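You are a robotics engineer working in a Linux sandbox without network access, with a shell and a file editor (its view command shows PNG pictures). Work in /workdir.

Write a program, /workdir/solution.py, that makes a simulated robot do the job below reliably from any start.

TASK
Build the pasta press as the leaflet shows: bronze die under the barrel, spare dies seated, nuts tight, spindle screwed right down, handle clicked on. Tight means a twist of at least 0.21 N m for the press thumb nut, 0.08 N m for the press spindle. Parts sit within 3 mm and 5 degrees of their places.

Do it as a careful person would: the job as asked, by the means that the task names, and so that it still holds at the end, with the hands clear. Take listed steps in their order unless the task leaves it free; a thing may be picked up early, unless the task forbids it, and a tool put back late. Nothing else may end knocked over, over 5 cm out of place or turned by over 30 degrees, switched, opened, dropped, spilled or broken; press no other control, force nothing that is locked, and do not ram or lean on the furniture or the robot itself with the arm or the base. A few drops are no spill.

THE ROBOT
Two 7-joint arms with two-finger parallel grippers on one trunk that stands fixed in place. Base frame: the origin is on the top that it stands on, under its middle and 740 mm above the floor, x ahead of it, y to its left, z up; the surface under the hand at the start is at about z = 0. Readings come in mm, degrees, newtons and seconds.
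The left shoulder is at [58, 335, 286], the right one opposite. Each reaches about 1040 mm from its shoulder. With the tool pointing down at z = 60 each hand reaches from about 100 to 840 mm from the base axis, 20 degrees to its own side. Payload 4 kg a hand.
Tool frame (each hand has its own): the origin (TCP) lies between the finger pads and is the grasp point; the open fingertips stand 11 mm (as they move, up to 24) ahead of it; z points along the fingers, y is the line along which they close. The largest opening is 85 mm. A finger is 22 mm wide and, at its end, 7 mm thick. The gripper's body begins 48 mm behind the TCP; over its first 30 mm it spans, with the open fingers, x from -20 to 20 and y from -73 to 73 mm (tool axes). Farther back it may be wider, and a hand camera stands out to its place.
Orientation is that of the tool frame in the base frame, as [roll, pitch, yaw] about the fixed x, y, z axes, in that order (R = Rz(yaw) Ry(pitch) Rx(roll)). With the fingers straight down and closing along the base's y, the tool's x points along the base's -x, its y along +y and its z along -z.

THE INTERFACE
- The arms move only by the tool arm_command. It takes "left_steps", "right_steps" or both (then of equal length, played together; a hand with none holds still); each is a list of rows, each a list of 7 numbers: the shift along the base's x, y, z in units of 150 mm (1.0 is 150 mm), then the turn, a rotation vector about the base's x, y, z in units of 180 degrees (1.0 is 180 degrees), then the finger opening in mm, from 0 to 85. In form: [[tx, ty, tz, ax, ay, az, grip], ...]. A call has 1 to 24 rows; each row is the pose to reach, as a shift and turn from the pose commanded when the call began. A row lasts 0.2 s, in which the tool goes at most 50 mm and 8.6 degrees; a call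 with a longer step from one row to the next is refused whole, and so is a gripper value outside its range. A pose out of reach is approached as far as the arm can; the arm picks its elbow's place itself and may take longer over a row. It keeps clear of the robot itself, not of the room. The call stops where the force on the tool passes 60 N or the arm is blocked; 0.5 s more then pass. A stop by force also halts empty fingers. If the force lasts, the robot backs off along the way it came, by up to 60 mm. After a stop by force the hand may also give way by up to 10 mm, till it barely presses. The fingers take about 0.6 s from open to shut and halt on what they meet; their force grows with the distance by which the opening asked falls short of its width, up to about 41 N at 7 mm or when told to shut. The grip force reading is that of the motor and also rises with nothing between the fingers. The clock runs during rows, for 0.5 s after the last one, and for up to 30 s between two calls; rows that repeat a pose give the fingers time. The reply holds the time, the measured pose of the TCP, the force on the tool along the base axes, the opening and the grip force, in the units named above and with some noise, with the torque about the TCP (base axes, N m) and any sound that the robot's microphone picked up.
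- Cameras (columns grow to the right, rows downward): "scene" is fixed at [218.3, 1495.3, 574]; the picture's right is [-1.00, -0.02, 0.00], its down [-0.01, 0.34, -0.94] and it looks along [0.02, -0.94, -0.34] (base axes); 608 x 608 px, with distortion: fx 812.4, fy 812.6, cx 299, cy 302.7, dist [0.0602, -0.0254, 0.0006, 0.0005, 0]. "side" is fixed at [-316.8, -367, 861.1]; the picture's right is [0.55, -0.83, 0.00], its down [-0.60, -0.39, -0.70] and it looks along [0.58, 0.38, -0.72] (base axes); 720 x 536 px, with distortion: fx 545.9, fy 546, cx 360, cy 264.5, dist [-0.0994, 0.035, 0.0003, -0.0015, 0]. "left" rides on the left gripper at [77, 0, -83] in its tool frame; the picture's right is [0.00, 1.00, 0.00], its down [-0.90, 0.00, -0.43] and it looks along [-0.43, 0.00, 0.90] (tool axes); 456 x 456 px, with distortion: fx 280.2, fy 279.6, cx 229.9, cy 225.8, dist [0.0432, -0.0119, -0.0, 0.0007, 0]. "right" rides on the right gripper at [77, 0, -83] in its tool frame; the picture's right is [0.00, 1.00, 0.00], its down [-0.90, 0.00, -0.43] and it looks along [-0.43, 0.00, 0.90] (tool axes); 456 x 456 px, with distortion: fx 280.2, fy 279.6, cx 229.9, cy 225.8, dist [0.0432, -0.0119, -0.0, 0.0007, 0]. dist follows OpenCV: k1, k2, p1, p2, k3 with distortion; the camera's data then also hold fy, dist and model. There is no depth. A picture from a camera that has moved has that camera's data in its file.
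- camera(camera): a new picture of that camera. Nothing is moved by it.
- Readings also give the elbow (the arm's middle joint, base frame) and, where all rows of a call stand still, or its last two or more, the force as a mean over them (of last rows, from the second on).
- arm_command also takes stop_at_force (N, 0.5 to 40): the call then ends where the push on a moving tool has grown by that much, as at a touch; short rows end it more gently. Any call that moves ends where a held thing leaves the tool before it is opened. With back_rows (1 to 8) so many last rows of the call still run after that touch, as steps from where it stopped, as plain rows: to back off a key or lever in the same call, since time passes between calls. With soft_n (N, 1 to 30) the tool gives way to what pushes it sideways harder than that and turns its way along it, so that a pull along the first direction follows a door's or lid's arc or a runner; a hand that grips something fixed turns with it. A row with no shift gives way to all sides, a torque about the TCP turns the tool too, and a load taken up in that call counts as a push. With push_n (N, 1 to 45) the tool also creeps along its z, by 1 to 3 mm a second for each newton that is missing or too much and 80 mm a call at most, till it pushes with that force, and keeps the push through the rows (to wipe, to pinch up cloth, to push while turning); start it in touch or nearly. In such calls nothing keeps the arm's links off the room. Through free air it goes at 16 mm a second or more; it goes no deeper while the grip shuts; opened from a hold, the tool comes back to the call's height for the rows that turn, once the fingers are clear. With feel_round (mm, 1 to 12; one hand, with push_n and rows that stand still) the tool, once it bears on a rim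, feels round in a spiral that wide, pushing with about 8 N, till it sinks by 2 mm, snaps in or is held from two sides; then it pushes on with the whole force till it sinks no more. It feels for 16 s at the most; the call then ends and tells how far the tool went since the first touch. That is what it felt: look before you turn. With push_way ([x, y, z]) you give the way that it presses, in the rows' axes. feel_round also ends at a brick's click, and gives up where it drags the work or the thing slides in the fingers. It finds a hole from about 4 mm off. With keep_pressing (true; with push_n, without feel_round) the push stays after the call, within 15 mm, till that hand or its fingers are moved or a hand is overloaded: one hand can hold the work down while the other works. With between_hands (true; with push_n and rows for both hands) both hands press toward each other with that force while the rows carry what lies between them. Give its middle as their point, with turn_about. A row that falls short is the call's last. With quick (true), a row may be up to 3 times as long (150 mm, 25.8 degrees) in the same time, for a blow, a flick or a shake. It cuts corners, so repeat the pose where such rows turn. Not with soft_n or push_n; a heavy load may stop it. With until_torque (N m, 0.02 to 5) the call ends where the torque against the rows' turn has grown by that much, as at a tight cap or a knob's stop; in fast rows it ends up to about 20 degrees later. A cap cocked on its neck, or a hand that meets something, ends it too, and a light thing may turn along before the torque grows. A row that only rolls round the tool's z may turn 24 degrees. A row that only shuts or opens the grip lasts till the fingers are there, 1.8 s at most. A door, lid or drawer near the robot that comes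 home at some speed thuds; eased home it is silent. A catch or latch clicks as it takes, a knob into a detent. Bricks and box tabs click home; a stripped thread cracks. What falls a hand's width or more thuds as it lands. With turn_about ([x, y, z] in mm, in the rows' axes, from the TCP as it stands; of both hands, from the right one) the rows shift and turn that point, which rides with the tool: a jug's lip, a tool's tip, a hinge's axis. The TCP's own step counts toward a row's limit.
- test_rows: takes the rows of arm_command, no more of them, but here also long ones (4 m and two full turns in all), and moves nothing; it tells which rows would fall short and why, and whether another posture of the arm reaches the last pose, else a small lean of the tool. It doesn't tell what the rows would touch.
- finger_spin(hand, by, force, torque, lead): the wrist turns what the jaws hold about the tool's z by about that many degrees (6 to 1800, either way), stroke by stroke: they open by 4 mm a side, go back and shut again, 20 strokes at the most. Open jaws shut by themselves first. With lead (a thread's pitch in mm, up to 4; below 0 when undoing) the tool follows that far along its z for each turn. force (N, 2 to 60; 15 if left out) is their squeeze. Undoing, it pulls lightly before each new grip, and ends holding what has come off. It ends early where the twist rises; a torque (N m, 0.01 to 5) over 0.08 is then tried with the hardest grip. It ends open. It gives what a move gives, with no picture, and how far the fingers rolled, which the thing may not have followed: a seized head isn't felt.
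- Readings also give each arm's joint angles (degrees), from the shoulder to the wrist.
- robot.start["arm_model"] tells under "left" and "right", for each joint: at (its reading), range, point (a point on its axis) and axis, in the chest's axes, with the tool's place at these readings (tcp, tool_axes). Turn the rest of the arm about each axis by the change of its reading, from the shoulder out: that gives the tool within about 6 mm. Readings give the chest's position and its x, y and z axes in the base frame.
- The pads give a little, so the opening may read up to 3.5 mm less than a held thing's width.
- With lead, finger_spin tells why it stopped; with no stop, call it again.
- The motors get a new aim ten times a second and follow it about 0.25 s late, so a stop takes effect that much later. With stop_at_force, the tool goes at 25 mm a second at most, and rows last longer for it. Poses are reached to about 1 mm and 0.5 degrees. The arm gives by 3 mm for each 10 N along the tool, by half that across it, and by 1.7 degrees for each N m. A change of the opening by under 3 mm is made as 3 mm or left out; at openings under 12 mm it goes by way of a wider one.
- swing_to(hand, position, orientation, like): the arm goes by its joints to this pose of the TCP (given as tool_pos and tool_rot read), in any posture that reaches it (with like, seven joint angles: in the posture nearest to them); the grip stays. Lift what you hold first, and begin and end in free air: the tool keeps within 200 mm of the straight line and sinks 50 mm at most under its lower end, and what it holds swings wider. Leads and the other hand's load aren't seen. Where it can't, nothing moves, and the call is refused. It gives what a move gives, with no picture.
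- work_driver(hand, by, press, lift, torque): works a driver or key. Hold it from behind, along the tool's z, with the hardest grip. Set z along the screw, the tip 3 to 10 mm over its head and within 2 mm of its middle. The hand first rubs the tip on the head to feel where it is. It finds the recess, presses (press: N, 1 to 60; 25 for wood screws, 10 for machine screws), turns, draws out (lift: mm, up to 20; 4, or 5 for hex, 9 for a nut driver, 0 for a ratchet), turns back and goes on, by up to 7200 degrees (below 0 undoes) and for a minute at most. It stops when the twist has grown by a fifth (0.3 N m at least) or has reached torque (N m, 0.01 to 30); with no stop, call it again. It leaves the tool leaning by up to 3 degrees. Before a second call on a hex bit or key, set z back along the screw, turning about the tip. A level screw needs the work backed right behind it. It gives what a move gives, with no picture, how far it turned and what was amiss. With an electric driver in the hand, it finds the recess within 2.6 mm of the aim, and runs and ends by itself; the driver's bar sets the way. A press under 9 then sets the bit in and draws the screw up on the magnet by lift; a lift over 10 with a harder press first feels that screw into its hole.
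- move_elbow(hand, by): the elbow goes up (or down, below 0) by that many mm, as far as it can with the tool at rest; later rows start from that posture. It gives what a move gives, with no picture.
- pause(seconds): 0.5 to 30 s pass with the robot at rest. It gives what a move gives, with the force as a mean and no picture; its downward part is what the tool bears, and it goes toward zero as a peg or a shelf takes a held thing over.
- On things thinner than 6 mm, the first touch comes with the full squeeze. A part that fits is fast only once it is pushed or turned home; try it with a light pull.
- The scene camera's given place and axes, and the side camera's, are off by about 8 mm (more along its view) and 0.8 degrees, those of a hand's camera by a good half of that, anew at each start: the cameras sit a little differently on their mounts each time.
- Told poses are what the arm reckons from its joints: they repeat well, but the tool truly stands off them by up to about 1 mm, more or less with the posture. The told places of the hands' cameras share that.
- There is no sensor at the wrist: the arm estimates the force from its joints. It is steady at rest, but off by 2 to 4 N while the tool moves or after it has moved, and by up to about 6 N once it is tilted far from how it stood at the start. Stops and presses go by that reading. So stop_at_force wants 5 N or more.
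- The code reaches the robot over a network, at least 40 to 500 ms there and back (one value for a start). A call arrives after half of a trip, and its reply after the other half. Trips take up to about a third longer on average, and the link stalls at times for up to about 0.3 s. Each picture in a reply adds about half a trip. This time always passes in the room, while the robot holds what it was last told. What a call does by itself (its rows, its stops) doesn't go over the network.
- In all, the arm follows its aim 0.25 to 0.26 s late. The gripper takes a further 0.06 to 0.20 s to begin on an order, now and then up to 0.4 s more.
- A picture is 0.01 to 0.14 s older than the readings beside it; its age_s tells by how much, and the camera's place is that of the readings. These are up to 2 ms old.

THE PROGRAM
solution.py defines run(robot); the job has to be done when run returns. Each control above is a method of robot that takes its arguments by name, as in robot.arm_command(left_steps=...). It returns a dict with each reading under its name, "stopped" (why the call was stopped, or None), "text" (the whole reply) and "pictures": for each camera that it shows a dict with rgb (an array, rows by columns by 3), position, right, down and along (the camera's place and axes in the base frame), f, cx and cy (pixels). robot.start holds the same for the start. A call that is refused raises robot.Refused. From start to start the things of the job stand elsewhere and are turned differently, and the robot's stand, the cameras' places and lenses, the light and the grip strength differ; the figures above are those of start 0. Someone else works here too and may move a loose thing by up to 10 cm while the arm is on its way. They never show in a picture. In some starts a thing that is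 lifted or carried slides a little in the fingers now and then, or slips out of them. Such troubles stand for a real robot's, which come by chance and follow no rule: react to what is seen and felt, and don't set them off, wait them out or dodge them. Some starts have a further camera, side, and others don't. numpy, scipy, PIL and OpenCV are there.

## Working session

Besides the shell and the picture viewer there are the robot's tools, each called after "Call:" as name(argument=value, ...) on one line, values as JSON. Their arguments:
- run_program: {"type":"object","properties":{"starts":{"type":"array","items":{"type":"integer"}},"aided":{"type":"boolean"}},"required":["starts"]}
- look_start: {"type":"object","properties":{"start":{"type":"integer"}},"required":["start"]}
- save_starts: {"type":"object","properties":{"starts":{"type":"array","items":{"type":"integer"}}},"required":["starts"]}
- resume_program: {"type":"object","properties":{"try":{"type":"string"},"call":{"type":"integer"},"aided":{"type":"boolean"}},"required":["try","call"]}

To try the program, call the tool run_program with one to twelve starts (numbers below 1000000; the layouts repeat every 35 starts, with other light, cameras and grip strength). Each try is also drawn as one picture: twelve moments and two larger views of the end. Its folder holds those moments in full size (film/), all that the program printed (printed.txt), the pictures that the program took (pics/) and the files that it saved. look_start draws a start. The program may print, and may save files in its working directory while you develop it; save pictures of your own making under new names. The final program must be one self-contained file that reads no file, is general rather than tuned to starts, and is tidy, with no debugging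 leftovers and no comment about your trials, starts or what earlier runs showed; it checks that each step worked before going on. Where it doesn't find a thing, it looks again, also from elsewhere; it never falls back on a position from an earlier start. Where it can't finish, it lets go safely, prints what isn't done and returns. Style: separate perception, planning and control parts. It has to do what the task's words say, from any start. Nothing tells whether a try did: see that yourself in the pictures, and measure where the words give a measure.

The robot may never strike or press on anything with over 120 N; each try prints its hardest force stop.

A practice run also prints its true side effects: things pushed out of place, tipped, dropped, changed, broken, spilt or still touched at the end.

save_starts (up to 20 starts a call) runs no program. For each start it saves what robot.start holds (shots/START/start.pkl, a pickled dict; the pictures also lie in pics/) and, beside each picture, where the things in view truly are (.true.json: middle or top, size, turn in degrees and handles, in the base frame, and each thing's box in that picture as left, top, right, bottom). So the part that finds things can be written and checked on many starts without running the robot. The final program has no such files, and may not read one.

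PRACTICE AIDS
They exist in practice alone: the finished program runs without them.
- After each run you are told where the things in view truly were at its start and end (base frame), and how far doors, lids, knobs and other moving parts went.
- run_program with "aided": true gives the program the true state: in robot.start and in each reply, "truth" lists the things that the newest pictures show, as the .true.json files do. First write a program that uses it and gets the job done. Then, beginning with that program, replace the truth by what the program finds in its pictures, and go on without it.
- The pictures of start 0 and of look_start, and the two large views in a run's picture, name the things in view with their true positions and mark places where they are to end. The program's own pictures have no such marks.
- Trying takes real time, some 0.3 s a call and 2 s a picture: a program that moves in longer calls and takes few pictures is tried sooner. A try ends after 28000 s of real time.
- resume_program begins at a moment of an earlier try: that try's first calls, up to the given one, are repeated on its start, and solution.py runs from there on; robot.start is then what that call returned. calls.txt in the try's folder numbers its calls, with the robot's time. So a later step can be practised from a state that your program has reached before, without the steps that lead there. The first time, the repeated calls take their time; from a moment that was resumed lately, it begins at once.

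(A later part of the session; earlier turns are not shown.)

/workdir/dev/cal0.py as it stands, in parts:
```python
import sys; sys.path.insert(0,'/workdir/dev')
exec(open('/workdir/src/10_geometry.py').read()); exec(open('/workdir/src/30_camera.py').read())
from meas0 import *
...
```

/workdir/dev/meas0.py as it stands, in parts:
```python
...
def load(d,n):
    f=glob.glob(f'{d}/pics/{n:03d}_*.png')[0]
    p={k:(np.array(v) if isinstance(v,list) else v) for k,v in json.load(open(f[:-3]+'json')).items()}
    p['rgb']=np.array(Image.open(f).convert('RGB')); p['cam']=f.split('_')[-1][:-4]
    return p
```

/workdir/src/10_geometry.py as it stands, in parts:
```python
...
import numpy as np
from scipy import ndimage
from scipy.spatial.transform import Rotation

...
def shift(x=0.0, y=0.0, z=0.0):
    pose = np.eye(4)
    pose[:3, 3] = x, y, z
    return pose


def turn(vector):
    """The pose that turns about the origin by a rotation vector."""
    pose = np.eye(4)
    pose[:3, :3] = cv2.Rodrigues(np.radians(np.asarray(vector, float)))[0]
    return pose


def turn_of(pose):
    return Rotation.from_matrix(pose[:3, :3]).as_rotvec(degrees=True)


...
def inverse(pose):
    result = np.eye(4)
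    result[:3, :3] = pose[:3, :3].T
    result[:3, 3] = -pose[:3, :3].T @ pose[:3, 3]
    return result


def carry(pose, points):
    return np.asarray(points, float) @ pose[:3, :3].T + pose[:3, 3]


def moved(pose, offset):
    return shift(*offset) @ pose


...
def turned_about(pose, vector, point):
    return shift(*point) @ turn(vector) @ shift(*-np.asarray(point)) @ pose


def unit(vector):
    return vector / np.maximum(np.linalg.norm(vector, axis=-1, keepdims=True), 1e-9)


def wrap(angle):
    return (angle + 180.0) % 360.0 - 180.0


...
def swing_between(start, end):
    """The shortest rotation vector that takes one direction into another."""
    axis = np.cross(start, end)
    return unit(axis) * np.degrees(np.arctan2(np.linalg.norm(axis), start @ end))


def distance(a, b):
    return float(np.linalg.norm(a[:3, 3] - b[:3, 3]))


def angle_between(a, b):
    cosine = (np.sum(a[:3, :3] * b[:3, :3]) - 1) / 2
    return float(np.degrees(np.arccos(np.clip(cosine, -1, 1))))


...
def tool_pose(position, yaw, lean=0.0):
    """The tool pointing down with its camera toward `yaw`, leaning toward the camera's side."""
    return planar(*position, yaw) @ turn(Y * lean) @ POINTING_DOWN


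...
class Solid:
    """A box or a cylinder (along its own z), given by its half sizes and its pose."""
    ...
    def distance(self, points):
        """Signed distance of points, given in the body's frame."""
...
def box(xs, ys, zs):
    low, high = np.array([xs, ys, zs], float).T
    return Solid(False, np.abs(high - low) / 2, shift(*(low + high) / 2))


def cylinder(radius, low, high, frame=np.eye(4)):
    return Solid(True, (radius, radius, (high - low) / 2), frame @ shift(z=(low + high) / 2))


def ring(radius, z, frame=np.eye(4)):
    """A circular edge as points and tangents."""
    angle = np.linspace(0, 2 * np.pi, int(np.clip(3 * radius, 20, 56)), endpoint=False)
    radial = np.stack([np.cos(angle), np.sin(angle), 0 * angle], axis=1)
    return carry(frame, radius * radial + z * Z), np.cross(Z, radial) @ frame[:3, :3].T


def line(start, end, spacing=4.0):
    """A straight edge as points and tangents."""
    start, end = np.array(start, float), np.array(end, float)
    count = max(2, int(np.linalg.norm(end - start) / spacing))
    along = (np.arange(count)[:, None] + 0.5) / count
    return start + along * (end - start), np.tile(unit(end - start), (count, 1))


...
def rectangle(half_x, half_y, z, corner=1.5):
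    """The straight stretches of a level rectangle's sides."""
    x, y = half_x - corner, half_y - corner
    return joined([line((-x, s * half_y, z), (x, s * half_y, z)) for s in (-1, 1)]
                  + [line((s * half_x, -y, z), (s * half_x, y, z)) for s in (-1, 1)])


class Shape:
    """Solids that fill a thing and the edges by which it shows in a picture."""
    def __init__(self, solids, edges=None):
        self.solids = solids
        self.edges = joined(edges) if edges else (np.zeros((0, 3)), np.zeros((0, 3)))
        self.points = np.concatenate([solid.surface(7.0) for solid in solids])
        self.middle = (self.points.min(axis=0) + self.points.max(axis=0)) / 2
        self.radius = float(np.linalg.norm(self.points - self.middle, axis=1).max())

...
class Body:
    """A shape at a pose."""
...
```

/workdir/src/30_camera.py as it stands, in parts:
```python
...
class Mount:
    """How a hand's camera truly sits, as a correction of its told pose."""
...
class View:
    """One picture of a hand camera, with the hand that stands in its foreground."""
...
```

View /workdir/view/a.png

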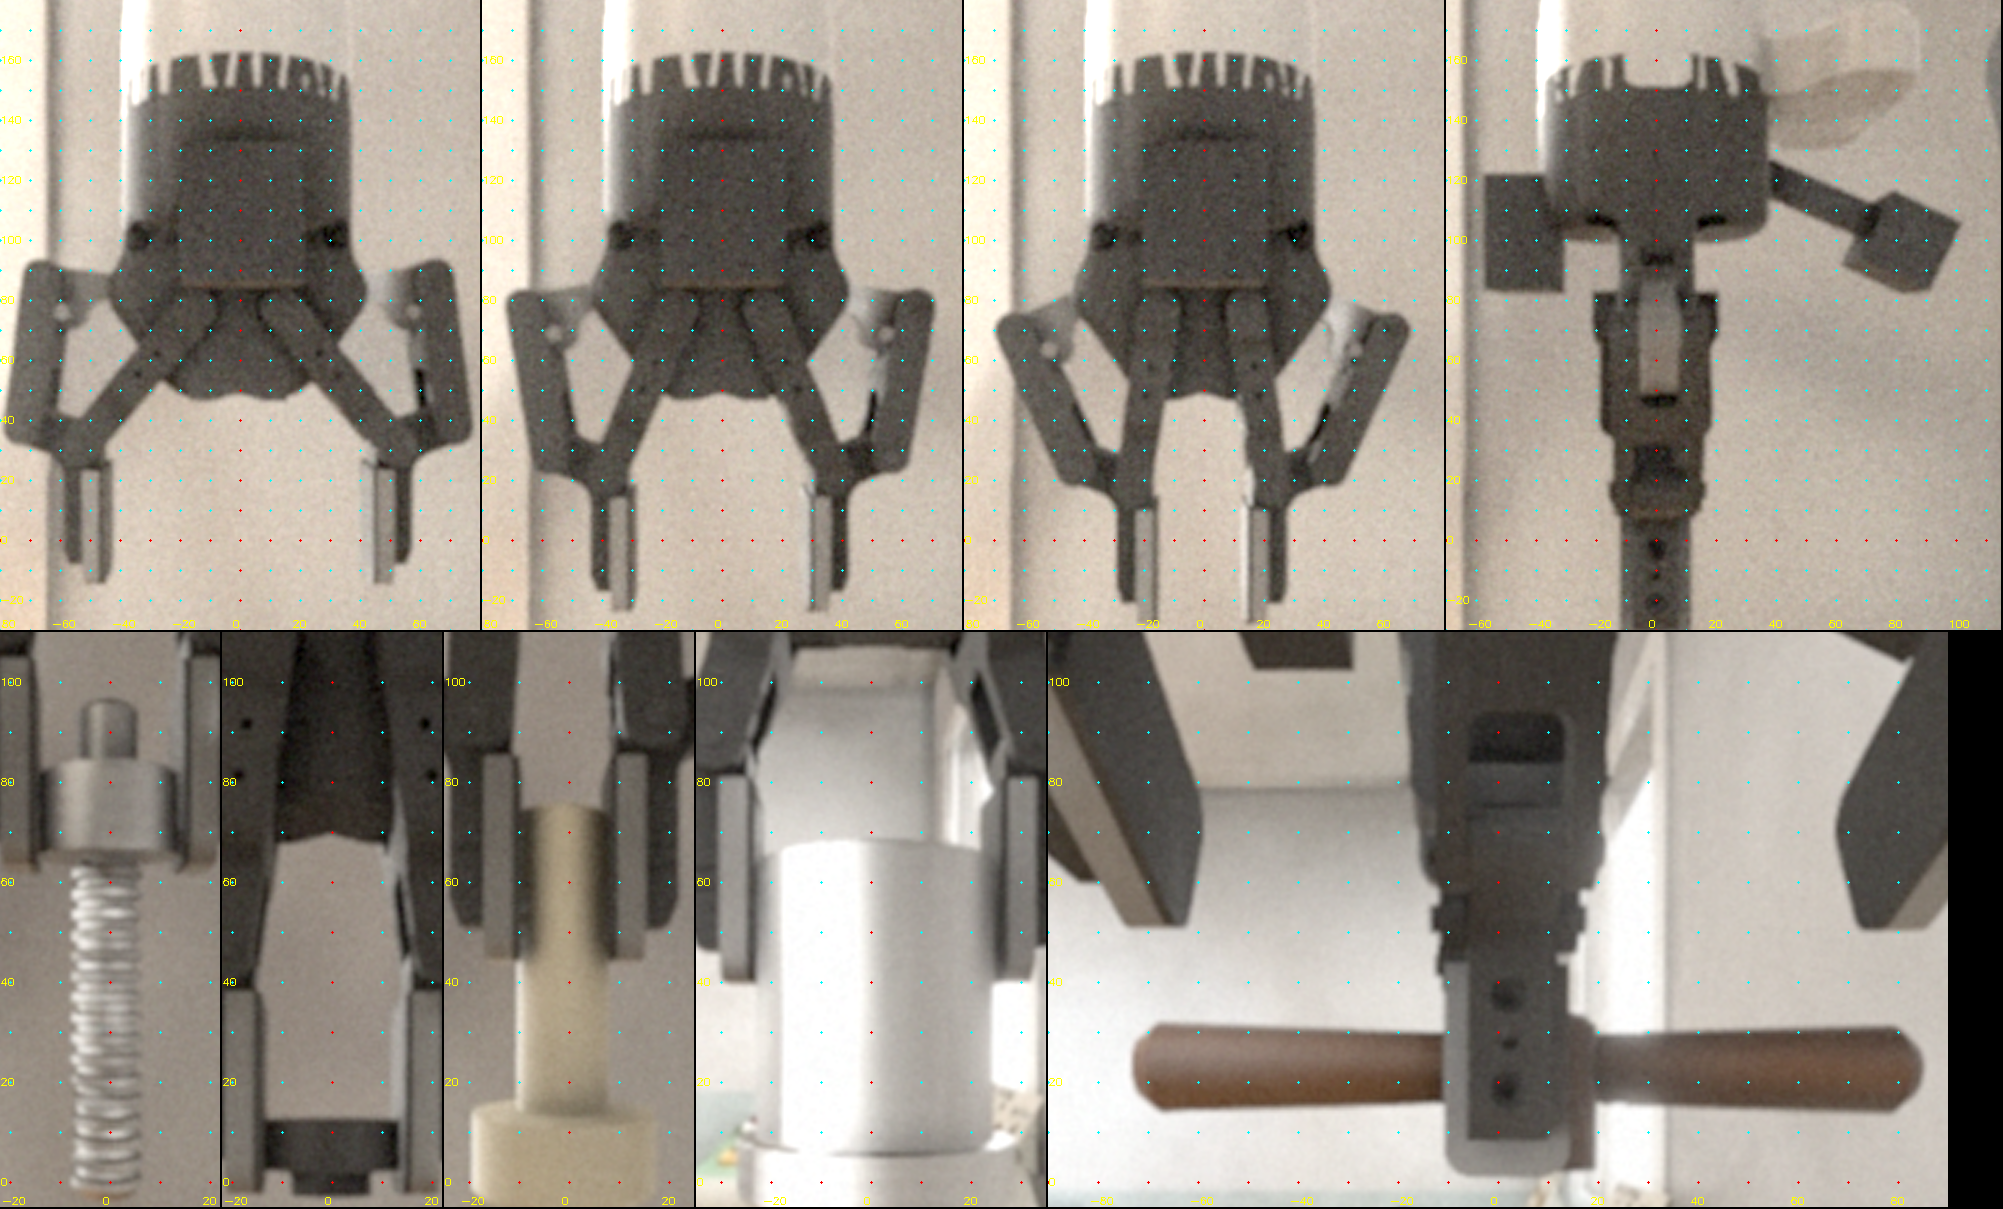

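View /workdir/view/b.png

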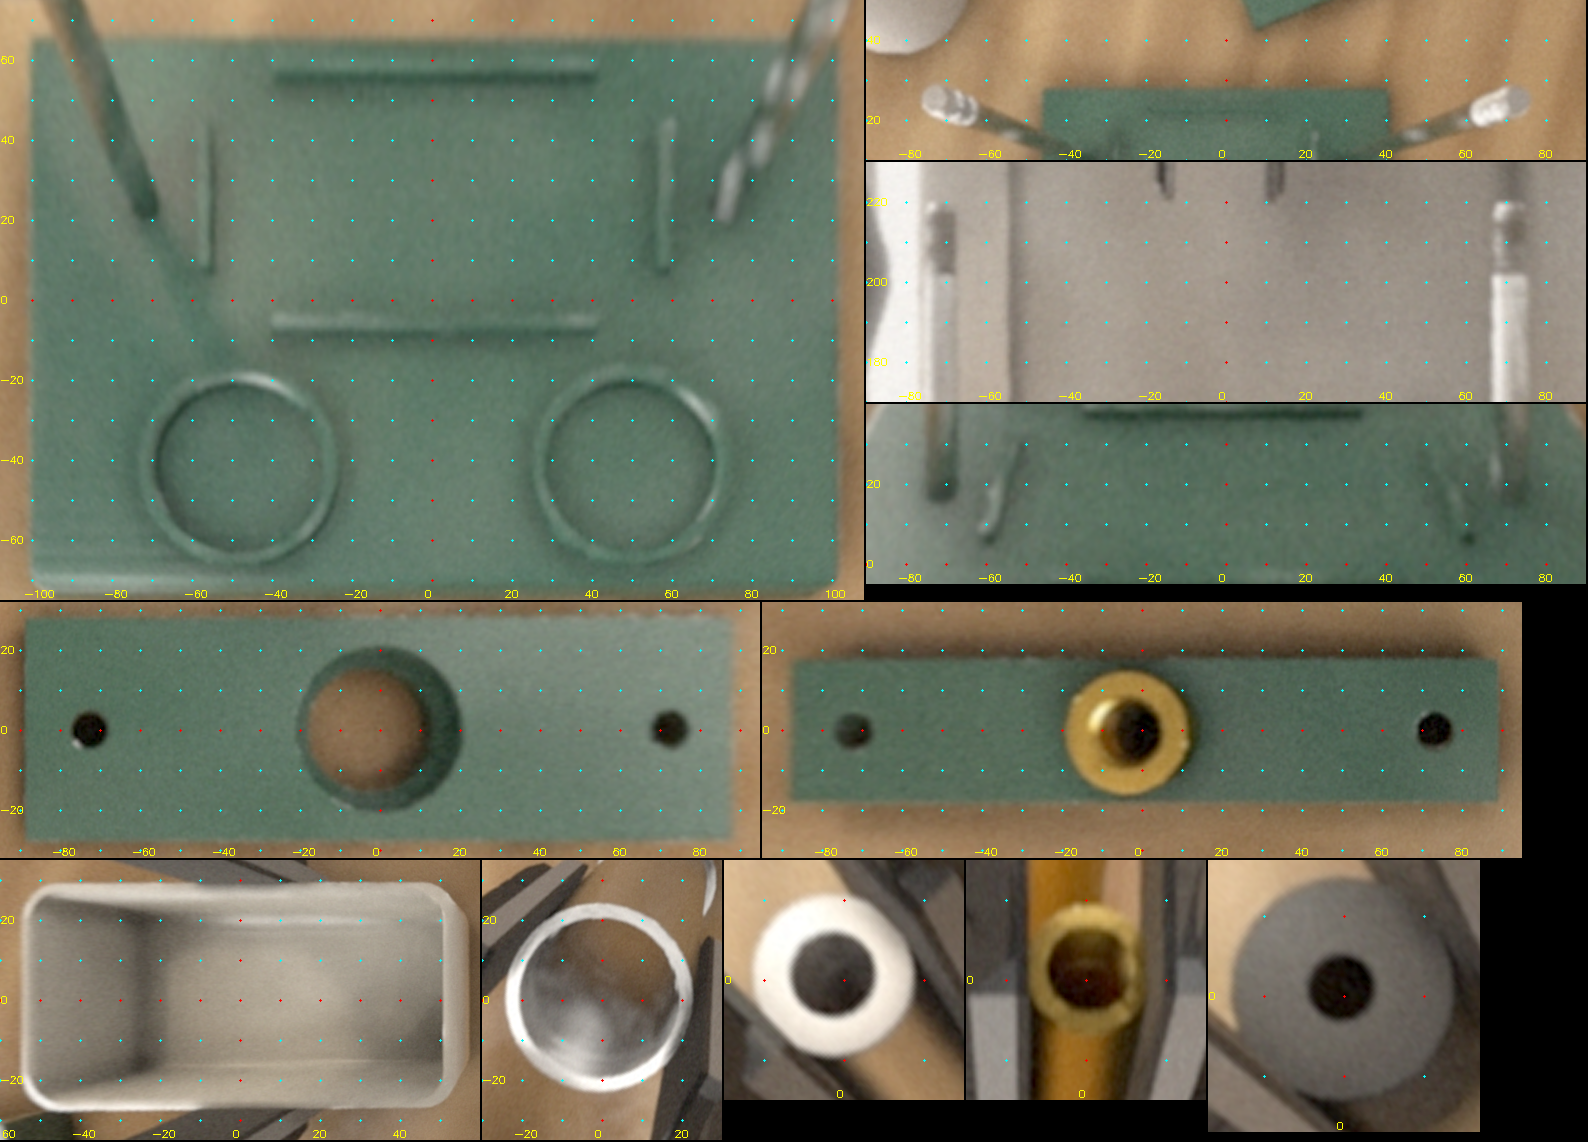

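```bash
cd /workdir; cat > src/20_models.py <<'E'


# ======================================================================================
# What the kit, its surroundings and the hand look like
# ======================================================================================

SLAB = 14.0                     # top of the base's slab
ROD_TOP = 220.0
ROD_X, ROD_Y = 72.0, 25.0       # the rods in the base's frame; the press's axis lies between
SEAT_X, SEAT_Y = 49.0, -42.0    # the seats of the spare dies
ALONG_X = turn(Y * 90)


def turned_part(steps, bores=()):
    """A round part of (radius, low, high) steps; bores are (radius, z) mouths in its faces."""
    edges = [ring(radius, z) for radius, low, high in steps for z in (low, high)]
    return Shape([cylinder(*step) for step in steps], edges + [ring(*bore) for bore in bores])


def cross_piece(half_width, solids, edges):
    holes = [ring(4.7, z, shift(side * ROD_X)) for side in (-1, 1) for z in (0, 12)]
    return Shape([box((-88, 88), (-half_width, half_width), (0, 12))] + solids,
                 [rectangle(88, half_width, z) for z in (0, 12)] + holes + edges)


def base_shape():
    rods = [cylinder(4, SLAB, ROD_TOP, shift(side * ROD_X, ROD_Y)) for side in (-1, 1)]
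    return Shape([box((-102, 102), (-69, 69), (0, SLAB))] + rods,
                 [rectangle(102, 69, z, corner=5) for z in (0, SLAB)])


def dish_shape():
    corners = [cylinder(8, 0, 24, shift(45 * a, 20 * b)) for a in (-1, 1) for b in (-1, 1)]
    return Shape([box((-45, 45), (-28, 28), (0, 24)), box((-53, 53), (-20, 20), (0, 24))] + corners,
                 [rectangle(53, 28, 24, corner=8)])


def handle_shape():
    axis = shift(z=20) @ ALONG_X
    arms = [cylinder(radius, *sorted((side * inner, side * outer)), axis) for side in (-1, 1)
            for radius, inner, outer in ((6.9, 13, 33), (7.5, 33, 53), (8.1, 53, 74), (6, 74, 79))]
    ends = [ring(4.5, side * 79, axis) for side in (-1, 1)]
    return Shape([cylinder(14, 0, 30)] + arms, [ring(14, 30), ring(14, 0)] + ends)


def rack_shape():
    """The wooden rack, from the middle between its two outer pegs toward the spindle's cup."""
    pegs = [cylinder(4, 10, 36, shift(x)) for x in (-137.5, -82.5, -27.5, 27.5)]
    return Shape([box((-165, 112), (-27, 27), (0, 10)), cylinder(15, 10, 40, shift(84.5))] + pegs)


DIE = turned_part([(20, 0, 15)])
SHAPES = {
    "base": base_shape(),
    "white die": DIE,
    "red die": DIE,
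    "bronze die": DIE,
    "dish": dish_shape(),
    "short column": turned_part([(10, 0, 62)], [(5.2, 0), (5.2, 62)]),
    "long column": turned_part([(8, 0, 100)], [(5.2, 0), (5.2, 100)]),
    "die plate": cross_piece(28, [], [ring(20.6, 12)]),
    "barrel": turned_part([(27, 0, 8), (23, 8, 64)], [(19, 64), (20.6, 0)]),
    "piston": turned_part([(18, 0, 15), (9, 15, 75)]),
    "bridge": cross_piece(18, [cylinder(15, 12, 22)], [ring(15, 22), ring(15, 12)]),
    "nut": turned_part([(8, 0, 5), (14, 5, 15)], [(4, 15), (4, 0)]),
    "spindle": turned_part([(7, 0, 66), (14, 66, 84), (5.5, 84, 96)]),
    "handle": handle_shape(),
    "rack": rack_shape(),
}


class Part(Body):
    def __init__(self, kind, pose):
        super().__init__(SHAPES[kind], pose)
        self.kind = kind
        self.fitted = False

    @property
    def upright(self):
        return self.pose[2, 2] > 0.9


def fingertip(opening):
    """How far the fingertips stand ahead of the TCP; they swing on 57 mm links."""
    return 24.2 - 57.15 + np.sqrt(57.15 ** 2 - (opening / 2 - 6) ** 2)


def strut(start, end, half_across, half_thick):
    """A bar between two points that lie in the tool's x-z or y-z plane."""
    start, end = np.array(start, float), np.array(end, float)
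    pose = shift(*(start + end) / 2) @ turn(swing_between(Z, unit(end - start)))
    half = (half_across, half_thick) if start[0] == end[0] else (half_thick, half_across)
    return Solid(False, (*half, np.linalg.norm(end - start) / 2), pose)


def finger_solids(opening):
    half, tip, solids = opening / 2, fingertip(opening), []
    for side in (-1, 1):
        def span(inner, outer):
            return side * (half + inner), side * (half + outer)
        solids += [box((-11, 11), span(0, 7), (tip - 38, tip)),
                   box((-8, 8), span(7, 14), (tip - 44, tip - 6)),
                   box((-14, 14), span(2, 33), (tip - 56, tip - 41)),
                   strut((0, side * (half + 7), tip - 40), (0, side * 12.7, -82), 19.5, 7),
                   strut((0, side * (half + 26), tip - 48),
                         (0, side * (58 + 0.1 * opening), -64 - 0.33 * opening), 9, 8)]
    return solids + [box((-16, 16), (-28, 28), (-62, -48)), box((-16, 16), (-44, 44), (-100, -62))]


def hand_shape(opening, cache={}):
    """The gripper, wrist and camera in the tool's frame."""
    opening = round(opening)
    if opening not in cache:
        cache[opening] = Shape(finger_solids(opening) + [
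            cylinder(39, -150, -100), cylinder(42, -260, -150),
            box((-58, -31), (-17, 17), (-123, -82)),
            Solid(False, (14, 14, 14), shift(82, 0, -99.5) @ turn(Y * -25.4)),
            strut((36, 0, -123), (72, 0, -106), 6, 5),
            box((30, 87), (-34, 34), (-172, -140)), box((30, 76), (-47, 47), (-172, -140))])
    return cache[opening]


def finger_shape(opening):
    """What the hand's own camera sees of it, with the edges of the pads."""
    half, tip, edges = opening / 2, fingertip(opening), []
    for side in (-1, 1):
        for y in (side * half, side * (half + 7)):
            edges += [line((x, y, tip - 36), (x, y, tip - 5), 1.5) for x in (-11, 11)]
            edges.append(line((-7, y, tip), (7, y, tip), 1.5))
    return Shape(finger_solids(opening), edges)
E
cat > src/50_planning.py <<'E'


# ======================================================================================
# Planning: arm postures, clearances and routes
# ======================================================================================

class Kinematics:
    """One arm's chain.  Postures keep joint 3 near zero, so the elbow stands upright."""

    def __init__(self, model, chest):
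        self.at = np.array(model["at"], float)
        self.range = np.array(model["range"], float)
        self.points = carry(chest, model["point"])
        self.axes = unit(np.array(model["axis"], float)) @ chest[:3, :3].T
        tool = shift(*model["tcp"])
        tool[:3, :3] = Rotation.from_matrix(np.array(model["tool_axes"]).T).as_matrix()
        self.tool = chest @ tool
        self.shoulder = self.points[1]
        self.upper = np.linalg.norm(self.points[3] - self.points[1])
        self.fore = np.linalg.norm(self.points[5] - self.points[3])
        self.wrist = carry(inverse(self.tool), self.points[5])

    def forward(self, joints):
        """Tool poses, joint points and joint axes for rows of joint angles."""
        joints = np.atleast_2d(joints)
        pose = np.tile(np.eye(4), (len(joints), 1, 1))
        points, axes = np.zeros((2, len(joints), 7, 3))
        for i, (point, axis) in enumerate(zip(self.points, self.axes)):
            points[:, i] = pose[:, :3, :3] @ point + pose[:, :3, 3]
            axes[:, i] = pose[:, :3, :3] @ axis
            angle = np.radians(joints[:, i] - self.at[i])[:, None, None]
            skew = np.cross(np.eye(3), axis)
            step = np.tile(np.eye(4), (len(joints), 1, 1))
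            step[:, :3, :3] += np.sin(angle) * skew + (1 - np.cos(angle)) * (skew @ skew)
            step[:, :3, 3] = point - step[:, :3, :3] @ point
            pose = pose @ step
        return pose @ self.tool, points, axes

    def refine(self, joints, poses, free, rounds):
        """Damped least squares on the free joints; also tells which poses were reached."""
        joints = np.array(joints, float)
        for _ in range(rounds + 1):
            tools, points, axes = self.forward(joints)
            turns = Rotation.from_matrix(poses[:, :3, :3] @ tools[:, :3, :3].transpose(0, 2, 1))
            error = np.c_[(poses[:, :3, 3] - tools[:, :3, 3]) / 1000, turns.as_rotvec()]
            slope = np.concatenate([np.cross(axes, tools[:, None, :3, 3] - points) / 1000, axes],
                                   axis=2) * np.array(free)[:, None]
            normal = slope.transpose(0, 2, 1) @ slope + 1e-5 * np.eye(6)
            step = (slope @ np.linalg.solve(normal, error[..., None]))[..., 0]
            joints += np.degrees(np.clip(step, -0.4, 0.4))
        return joints, np.linalg.norm(error * [1, 1, 1, 0.2, 0.2, 0.2], axis=1) < 1e-3

    def postures(self, poses, twist=0.0):
        """Joint angles for tool poses, with joint 3 at `twist`; NaN where out of reach."""
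        poses = np.array(poses)
        arm = poses[:, :3, :3] @ self.wrist + poses[:, :3, 3] - self.shoulder
        length = np.linalg.norm(arm, axis=1)
        bend = np.arccos(np.clip((length ** 2 - self.upper ** 2 - self.fore ** 2)
                                 / (2 * self.upper * self.fore), -0.9, 0.995))
        lead = np.arctan2(self.fore * np.sin(bend), self.upper + self.fore * np.cos(bend))
        joints = np.zeros((len(poses), 7))
        joints[:, 0] = np.degrees(np.arctan2(arm[:, 1], arm[:, 0])) * np.sign(self.axes[0, 2])
        joints[:, 1] = np.degrees(np.arccos(arm[:, 2] / length) - lead)
        joints[:, 2] = twist
        joints[:, 3] = np.degrees(bend)
        tools, _, axes = self.forward(joints)
        pitch = unit(np.cross(np.cross(axes[:, 4], axes[:, 5]), axes[:, 4]))
        frame = np.stack([np.cross(pitch, axes[:, 4]), pitch, axes[:, 4]], axis=2)
        left = frame.transpose(0, 2, 1) @ poses[:, :3, :3] @ tools[:, :3, :3].transpose(0, 2, 1) @ frame
        roll = np.degrees(np.arctan2(left[:, 1, 2], left[:, 0, 2]))
        flip = np.abs(roll) > 120
        joints[:, 4] = wrap(roll + 180 * flip)
        joints[:, 5] = np.degrees(np.arccos(np.clip(left[:, 2, 2], -1, 1))) * np.where(flip, -1, 1)
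        spin = np.degrees(np.arctan2(left[:, 2, 1], -left[:, 2, 0])) + 180 * flip
        joints[:, 6] = spin * np.sign(np.sum(axes[:, 4] * axes[:, 6], axis=1))
        joints, reached = self.refine(joints, poses, [1, 1, 0, 1, 1, 1, 1], 7)
        joints = wrap(joints)
        joints[~(reached & self.allows(joints))] = np.nan
        return joints

    def follow(self, joints, poses):
        """The postures through which the arm goes from `joints` along poses; None if it can't."""
        path = []
        for pose in poses:
            (joints,), (reached,) = self.refine([joints], pose[None], np.ones(7), 2)
            if not (reached and self.allows(joints, 0.5)):
                return None
            path.append(joints)
        return np.array(path)

    def allows(self, joints, share=1.0):
        margin = share * np.array([8, 5, 8, 4, 8, 4, 8])
        margin_low = margin + share * np.array([0, 0, 0, 12, 0, 0, 0])
        return ((joints > self.range[:, 0] + margin_low) & (joints < self.range[:, 1] - margin)).all(axis=-1)

    def limbs(self, joints):
        """Tool poses, and the middles of balls that fill the upper arm, forearm and wrist."""
        tools, points, _ = self.forward(joints)
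        corners = points[:, [1, 3, 5, 6]]
        balls = [corners[:, i] + share * (corners[:, i + 1] - corners[:, i])
                 for i, shares in enumerate([(0.4, 0.6, 0.8), (0, 0.2, 0.4, 0.6, 0.8), (0, 0.3)])
                 for share in shares]
        return tools, np.stack(balls, axis=1)


LIMB_RADIUS = 50.0
WINDOW_FRAME = 22.0     # how far the window's frame stands out from the right wall


def straight(start, end, step=12.0, angle=5.0):
    """Poses on the straight way from one pose to another, without the first."""
    count = int(max(1, np.ceil(distance(start, end) / step), np.ceil(angle_between(start, end) / angle)))
    vector, offset = turn_of(end @ inverse(start)), end[:3, 3] - start[:3, 3]
    return [moved(turned_about(start, vector * i / count, start[:3, 3]), offset * i / count)
            for i in range(1, count + 1)]


class Obstacles:
    """Everything that one arm has to keep clear of, as points and as bounding planes."""

    def __init__(self, scene, fixed_points, without=()):
        things = [body.points for body in scene.bodies if body not in without]
        self.cloud = np.concatenate(things + [fixed_points])
        self.tall = self.cloud[self.cloud[:, 2] > 90]
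        self.right_wall, self.far_wall = scene.right_wall, scene.far_wall

    def clearance(self, shape, pose, enough):
        """The gap between a shape and the nearest obstacle, counted up to `enough`."""
        middle = carry(pose, shape.middle)
        near = self.cloud[np.sum((self.cloud - middle) ** 2, axis=1) < (shape.radius + enough) ** 2]
        near = carry(inverse(pose), near)
        near = near[((near > shape.low - enough) & (near < shape.high + enough)).all(axis=1)]
        gap = shape.distance(near).min() if len(near) else enough
        hull = carry(pose, shape.hull)
        return min(gap, enough, hull[:, 1].min() - self.right_wall, self.far_wall - hull[:, 0].max())

    def limb_clearance(self, balls):
        balls = balls.reshape(-1, 3)
        wall = self.right_wall + WINDOW_FRAME * (balls[:, 0] < 320)
        gap = min((balls[:, 1] - wall).min(), self.far_wall - balls[:, 0].max(), balls[:, 2].min())
        return min(gap, spatial.distance.cdist(balls, self.tall).min()) - LIMB_RADIUS


class Router:
    """Finds ways for one arm, with its hand and load, among obstacles."""

    def __init__(self, kinematics, obstacles, opening, load=None):
        self.kinematics, self.obstacles = kinematics, obstacles
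        self.shapes = [(hand_shape(opening), np.eye(4))] + ([load] if load else [])

    def clearance(self, tool, enough):
        return min(self.obstacles.clearance(shape, tool @ grip, enough) for shape, grip in self.shapes)

    def height(self, tool):
        return min(carry(tool @ grip, shape.hull)[:, 2].min() for shape, grip in self.shapes)

    def free(self, start, end, margin):
        """Whether a swing between two postures is clear; near its ends less room will do."""
        ends = self.kinematics.forward([start, end])[0]
        count = 2 + int(max(np.abs(end - start).max() / 4, distance(*ends) / 15))
        tools, balls = self.kinematics.limbs(np.linspace(start, end, count))
        chord = unit(ends[1, :3, 3] - ends[0, :3, 3])
        stray = np.linalg.norm(np.cross(tools[:, :3, 3] - ends[0, :3, 3], chord), axis=1)
        if stray.max() > 150 or tools[:, 2, 3].min() < ends[:, 2, 3].min() - 35:
            return False
        end_gaps = [self.obstacles.limb_clearance(balls[i]) for i in (0, -1)]
        if self.obstacles.limb_clearance(balls) < min(15.0, min(end_gaps) - 2):
            return False
        end_gaps = [min(self.clearance(end, margin), self.height(end)) for end in ends]
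        for i in np.argsort(np.abs(np.arange(count) - count / 2)):
            need = min([margin] + [gap - 1.5 + 0.15 * distance(tools[i], end)
                                   for gap, end in zip(end_gaps, ends)])
            if self.height(tools[i]) < need or self.clearance(tools[i], margin) < need:
                return False
        return True

    def lifted(self, joints, height):
        """The posture with the tool raised to a height, and drawn in or out if it has to be."""
        tool = self.kinematics.forward(joints)[0][0]
        if tool[2, 3] > height - 20:
            return joints
        outward = unit((tool[:3, 3] - self.kinematics.shoulder) * [1, 1, 0])
        options = self.kinematics.postures(
            [moved(tool, outward * out + Z * (height - tool[2, 3])) for out in (0, -50, 60, -110, 130)])
        for option in options:
            if np.abs(option - joints).max() < 100 and \
                    self.obstacles.limb_clearance(self.kinematics.limbs(option)[1]) > 15:
                return option
        return None

    def route(self, start, goal, margin=20.0):
        """Postures to swing through from start to goal, or None."""
        known = {}

        def clear(way):
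            for a, b in zip(way, way[1:]):
                key = a.tobytes() + b.tobytes()
                if key not in known:
                    known[key] = a is b or self.free(a, b, margin)
                if not known[key]:
                    return False
            return True

        def ways():
            yield [start, goal]
            for height in (200, 290, 370, 450):
                a, b = self.lifted(start, height), self.lifted(goal, height)
                c = self.lifted((start + goal) / 2, height)
                for way in ([a], [b], [c], [a, b], [a, c, b]):
                    if all(posture is not None for posture in way):
                        yield [start] + way + [goal]
            random = np.random.default_rng(0)
            for _ in range(60):
                a, b = (self.lifted(end, random.uniform(150, 450)) for end in (start, goal))
                c = (start + goal) / 2 + random.normal(0, [20, 15, 0, 20, 25, 20, 50])
                if a is not None and b is not None and self.kinematics.allows(c):
                    yield [start, a, c, b, goal]

        for way in ways():
            if clear(way):
                return [b for a, b in zip(way, way[1:]) if a is not b]
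        return None
E
python3 - <<'E'
p='/workdir/src/10_geometry.py'; s=open(p).read()
s=s.replace("from scipy import ndimage\n","from scipy import ndimage, spatial\n")
s=s.replace("""        self.middle = (self.points.min(axis=0) + self.points.max(axis=0)) / 2
""","""        self.hull = self.points[spatial.ConvexHull(self.points).vertices]
        self.low, self.high = self.points.min(axis=0), self.points.max(axis=0)
        self.middle = (self.low + self.high) / 2
""")
open(p,'w').write(s)
E
cat > src/60_control.py <<'E'


# ======================================================================================
# Control: the arms
# ======================================================================================

class Trouble(Exception):
    """A step that did not work out."""


def pose_from_reading(position, angles):
    pose = shift(*position)
    pose[:3, :3] = Rotation.from_euler("xyz", angles, degrees=True).as_matrix()
    return pose


def floats(values):
    return [float(value) for value in values]


class Link:
    """The robot, with its newest readings."""

    def __init__(self, robot):
        self.robot = robot
        self.readings = dict(robot.start)
        self.Refused = robot.Refused

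    def call(self, control, **arguments):
        reply = getattr(self.robot, control)(**arguments)
        self.readings.update(reply)
        return reply


class Arm:
    """One arm: its readings, its commanded pose (`aim`) and the moves that it can make."""

    def __init__(self, link, name):
        self.link, self.name = link, name
        start = link.robot.start
        chest = shift(*start["chest position"])
        chest[:3, :3] = Rotation.from_matrix(np.array(start["chest axes"]).T).as_matrix()
        self.kinematics = Kinematics(start["arm_model"][name], chest)
        self.aim = self.pose
        self.opening = min(85.0, self.gap)
        self.mount = Mount()
        self.camera = inverse(self.pose) @ self.look().told
        self.part = None        # what the fingers hold,
        self.hold = None        # and its pose in the tool's frame

    def reading(self, name):
        return np.array(self.link.readings[f"{self.name}_{name}"], float)

    @property
    def pose(self):
        return pose_from_reading(self.reading("tool_pos"), self.reading("tool_rot"))

    @property
    def joints(self):
        return self.reading("joint angles")

    @property
    def gap(self):
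        return float(self.reading("finger_gap"))

    @property
    def force(self):
        return self.reading("ft_force")

    def look(self):
        picture = self.link.call("camera", camera=self.name)["pictures"][self.name]
        return View(picture, self.mount, Body(finger_shape(self.gap), self.pose))

    def rows(self, poses):
        return [floats([*(pose[:3, 3] - self.aim[:3, 3]) / 150,
                        *turn_of(pose @ inverse(self.aim)) / 180, self.opening]) for pose in poses]

    def run(self, poses, **options):
        """Go through poses, a row each; the last reply tells whether that was stopped."""
        for first in range(0, len(poses), 24):
            batch = poses[first:first + 24]
            reply = self.link.call("arm_command", **{f"{self.name}_steps": self.rows(batch)}, **options)
            self.aim = batch[-1]
            if reply["stopped"] or distance(self.aim, self.pose) > 8 or "push_n" in options:
                self.aim = self.pose
            if reply["stopped"]:
                break
        return reply

    def move(self, goal, step=30.0, rest=0, **options):
        return self.run(straight(self.aim, goal, step, 7.5) + [goal] * rest, **options)

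    def grip(self, opening):
        self.opening = float(np.clip(opening, 0, 85))
        return self.run([self.aim])

    def swing(self, joints, goal=None):
        """Go by the joints to a posture; False if the arm refuses to."""
        goal = self.kinematics.forward(joints)[0][0] if goal is None else goal
        angles = Rotation.from_matrix(goal[:3, :3]).as_euler("xyz", degrees=True)
        try:
            reply = self.link.call("swing_to", hand=self.name, position=floats(goal[:3, 3]),
                                   orientation=floats(angles), like=floats(joints))
        except self.link.Refused:
            return False
        self.aim = goal if distance(goal, self.pose) < 3 else self.pose
        if reply["stopped"]:
            raise Trouble(f"the {self.name} arm was stopped on its way: {reply['stopped']}")
        return True
E
cat > dev/build.py <<'E'
import glob,sys
src=''.join(open(f).read() for f in sorted(glob.glob('/workdir/src/*.py')))
for f in sys.argv[1:]: src+='\n\n'+open(f).read()
open('/workdir/solution.py','w').write(src)
E
cat > dev/core.py <<'E'
import glob as _g,sys,pickle,time
sys.path.insert(0,'/workdir/dev')
for _f in sorted(_g.glob('/workdir/src/*.py')): exec(compile(open(_f).read(),_f,'exec'))
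def kin_of(st,h):
    chest=shift(*st['chest position']); return Kinematics(st['arm_model'][h],chest)
def start_of(s): return pickle.load(open(f'/workdir/shots/{s}/start.pkl','rb'))
E
cat > dev/t1.py <<'E'
from core import *
st=start_of(0)
for h in('left','right'):
    k=kin_of(st,h); print(k.upper,k.fore,k.wrist, k.forward(st[h+'_joint angles'])[0][0].round(2))
    P=[tool_pose((400,y,z),yaw,lean) for y,z,yaw,lean in [(0,300,0,0),(0,30,90,0),(200,100,-90,40),(-200,300,120,-25),(0,60,180,40),(0,60,0,-50),(-100,30,170,0)]]
    t=time.time(); print(k.postures(P).round(0),time.time()-t)
E
cd dev; python3 t1.py
```

```text
420.79148042706373 314.39710558464117 [-9.28899884e-02  9.99814220e-02 -3.09499986e+02] [[ -1.    -0.    -0.   495.2 ]
 [ -0.     1.     0.   224.11]
 [  0.     0.    -1.   272.81]
 [  0.     0.     0.     1.  ]]
[[  44.   23.    0.   78.    0.   78.  -44.]
 [  44.   43.    0.  101.    0.   36. -134.]
 [  44.   43.    0.  101.   30.   69.   27.]
 [  nan   nan   nan   nan   nan   nan   nan]
 [  67.   42.    0.  124.   95.   36.   23.]
 [  nan   nan   nan   nan   nan   nan   nan]
 [  52.   50.    0.   84.    0.   46.  138.]] 0.0036597251892089844
420.8187495822876 314.3885812175754 [-5.24808081e-02 -1.30826629e-01 -3.09500129e+02] [[  -1.      0.     -0.    435.74]
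 [   0.      1.      0.   -146.84]
 [   0.      0.     -1.    261.85]
 [   0.      0.      0.      1.  ]]
[[ 44.  23.   0.  78.  -0.  78. -44.]
 [ 44.  43.   0. 101.   0.  36.  46.]
 [ 44.  43.   0. 101. -79.  28. -64.]
 [  2.  15.   0.  95. -22.  82. 123.]
 [ 67.  42.   0. 124.  95.  36.  23.]
 [ nan  nan  nan  nan  nan  nan  nan]
 [ 34.  38.   0. 113.   0.  28. 136.]] 0.0034265518188476562
```

```bash
cd /workdir; ls; ls src dev runs; wc -l src/*; cat dev/build.py dev/core.py
```

```text
dev
pics
runs
shots
solution.py
src
start0
view
dev:
build.py
cal0.pkl
cal0.py
core.py
kin0.py
kin1.py
lay2.py
layouts.py
lib0.py
meas0.py
mosaic.py
ortho0.py
rect0.py
sheet.py
t1.py

runs:
003_start4
004_start0
005_start0
006_start0
007_start0
008_start0

src:
10_geometry.py
20_models.py
30_camera.py
50_planning.py
60_control.py
  246 src/10_geometry.py
  130 src/20_models.py
  201 src/30_camera.py
  222 src/50_planning.py
  109 src/60_control.py
  908 total
import glob,sys
src=''.join(open(f).read() for f in sorted(glob.glob('/workdir/src/*.py')))
for f in sys.argv[1:]: src+='\n\n'+open(f).read()
open('/workdir/solution.py','w').write(src)
import glob as _g,sys,pickle,time
sys.path.insert(0,'/workdir/dev')
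for _f in sorted(_g.glob('/workdir/src/*.py')): exec(compile(open(_f).read(),_f,'exec'))
def kin_of(st,h):
    chest=shift(*st['chest position']); return Kinematics(st['arm_model'][h],chest)
def start_of(s): return pickle.load(open(f'/workdir/shots/{s}/start.pkl','rb'))
```

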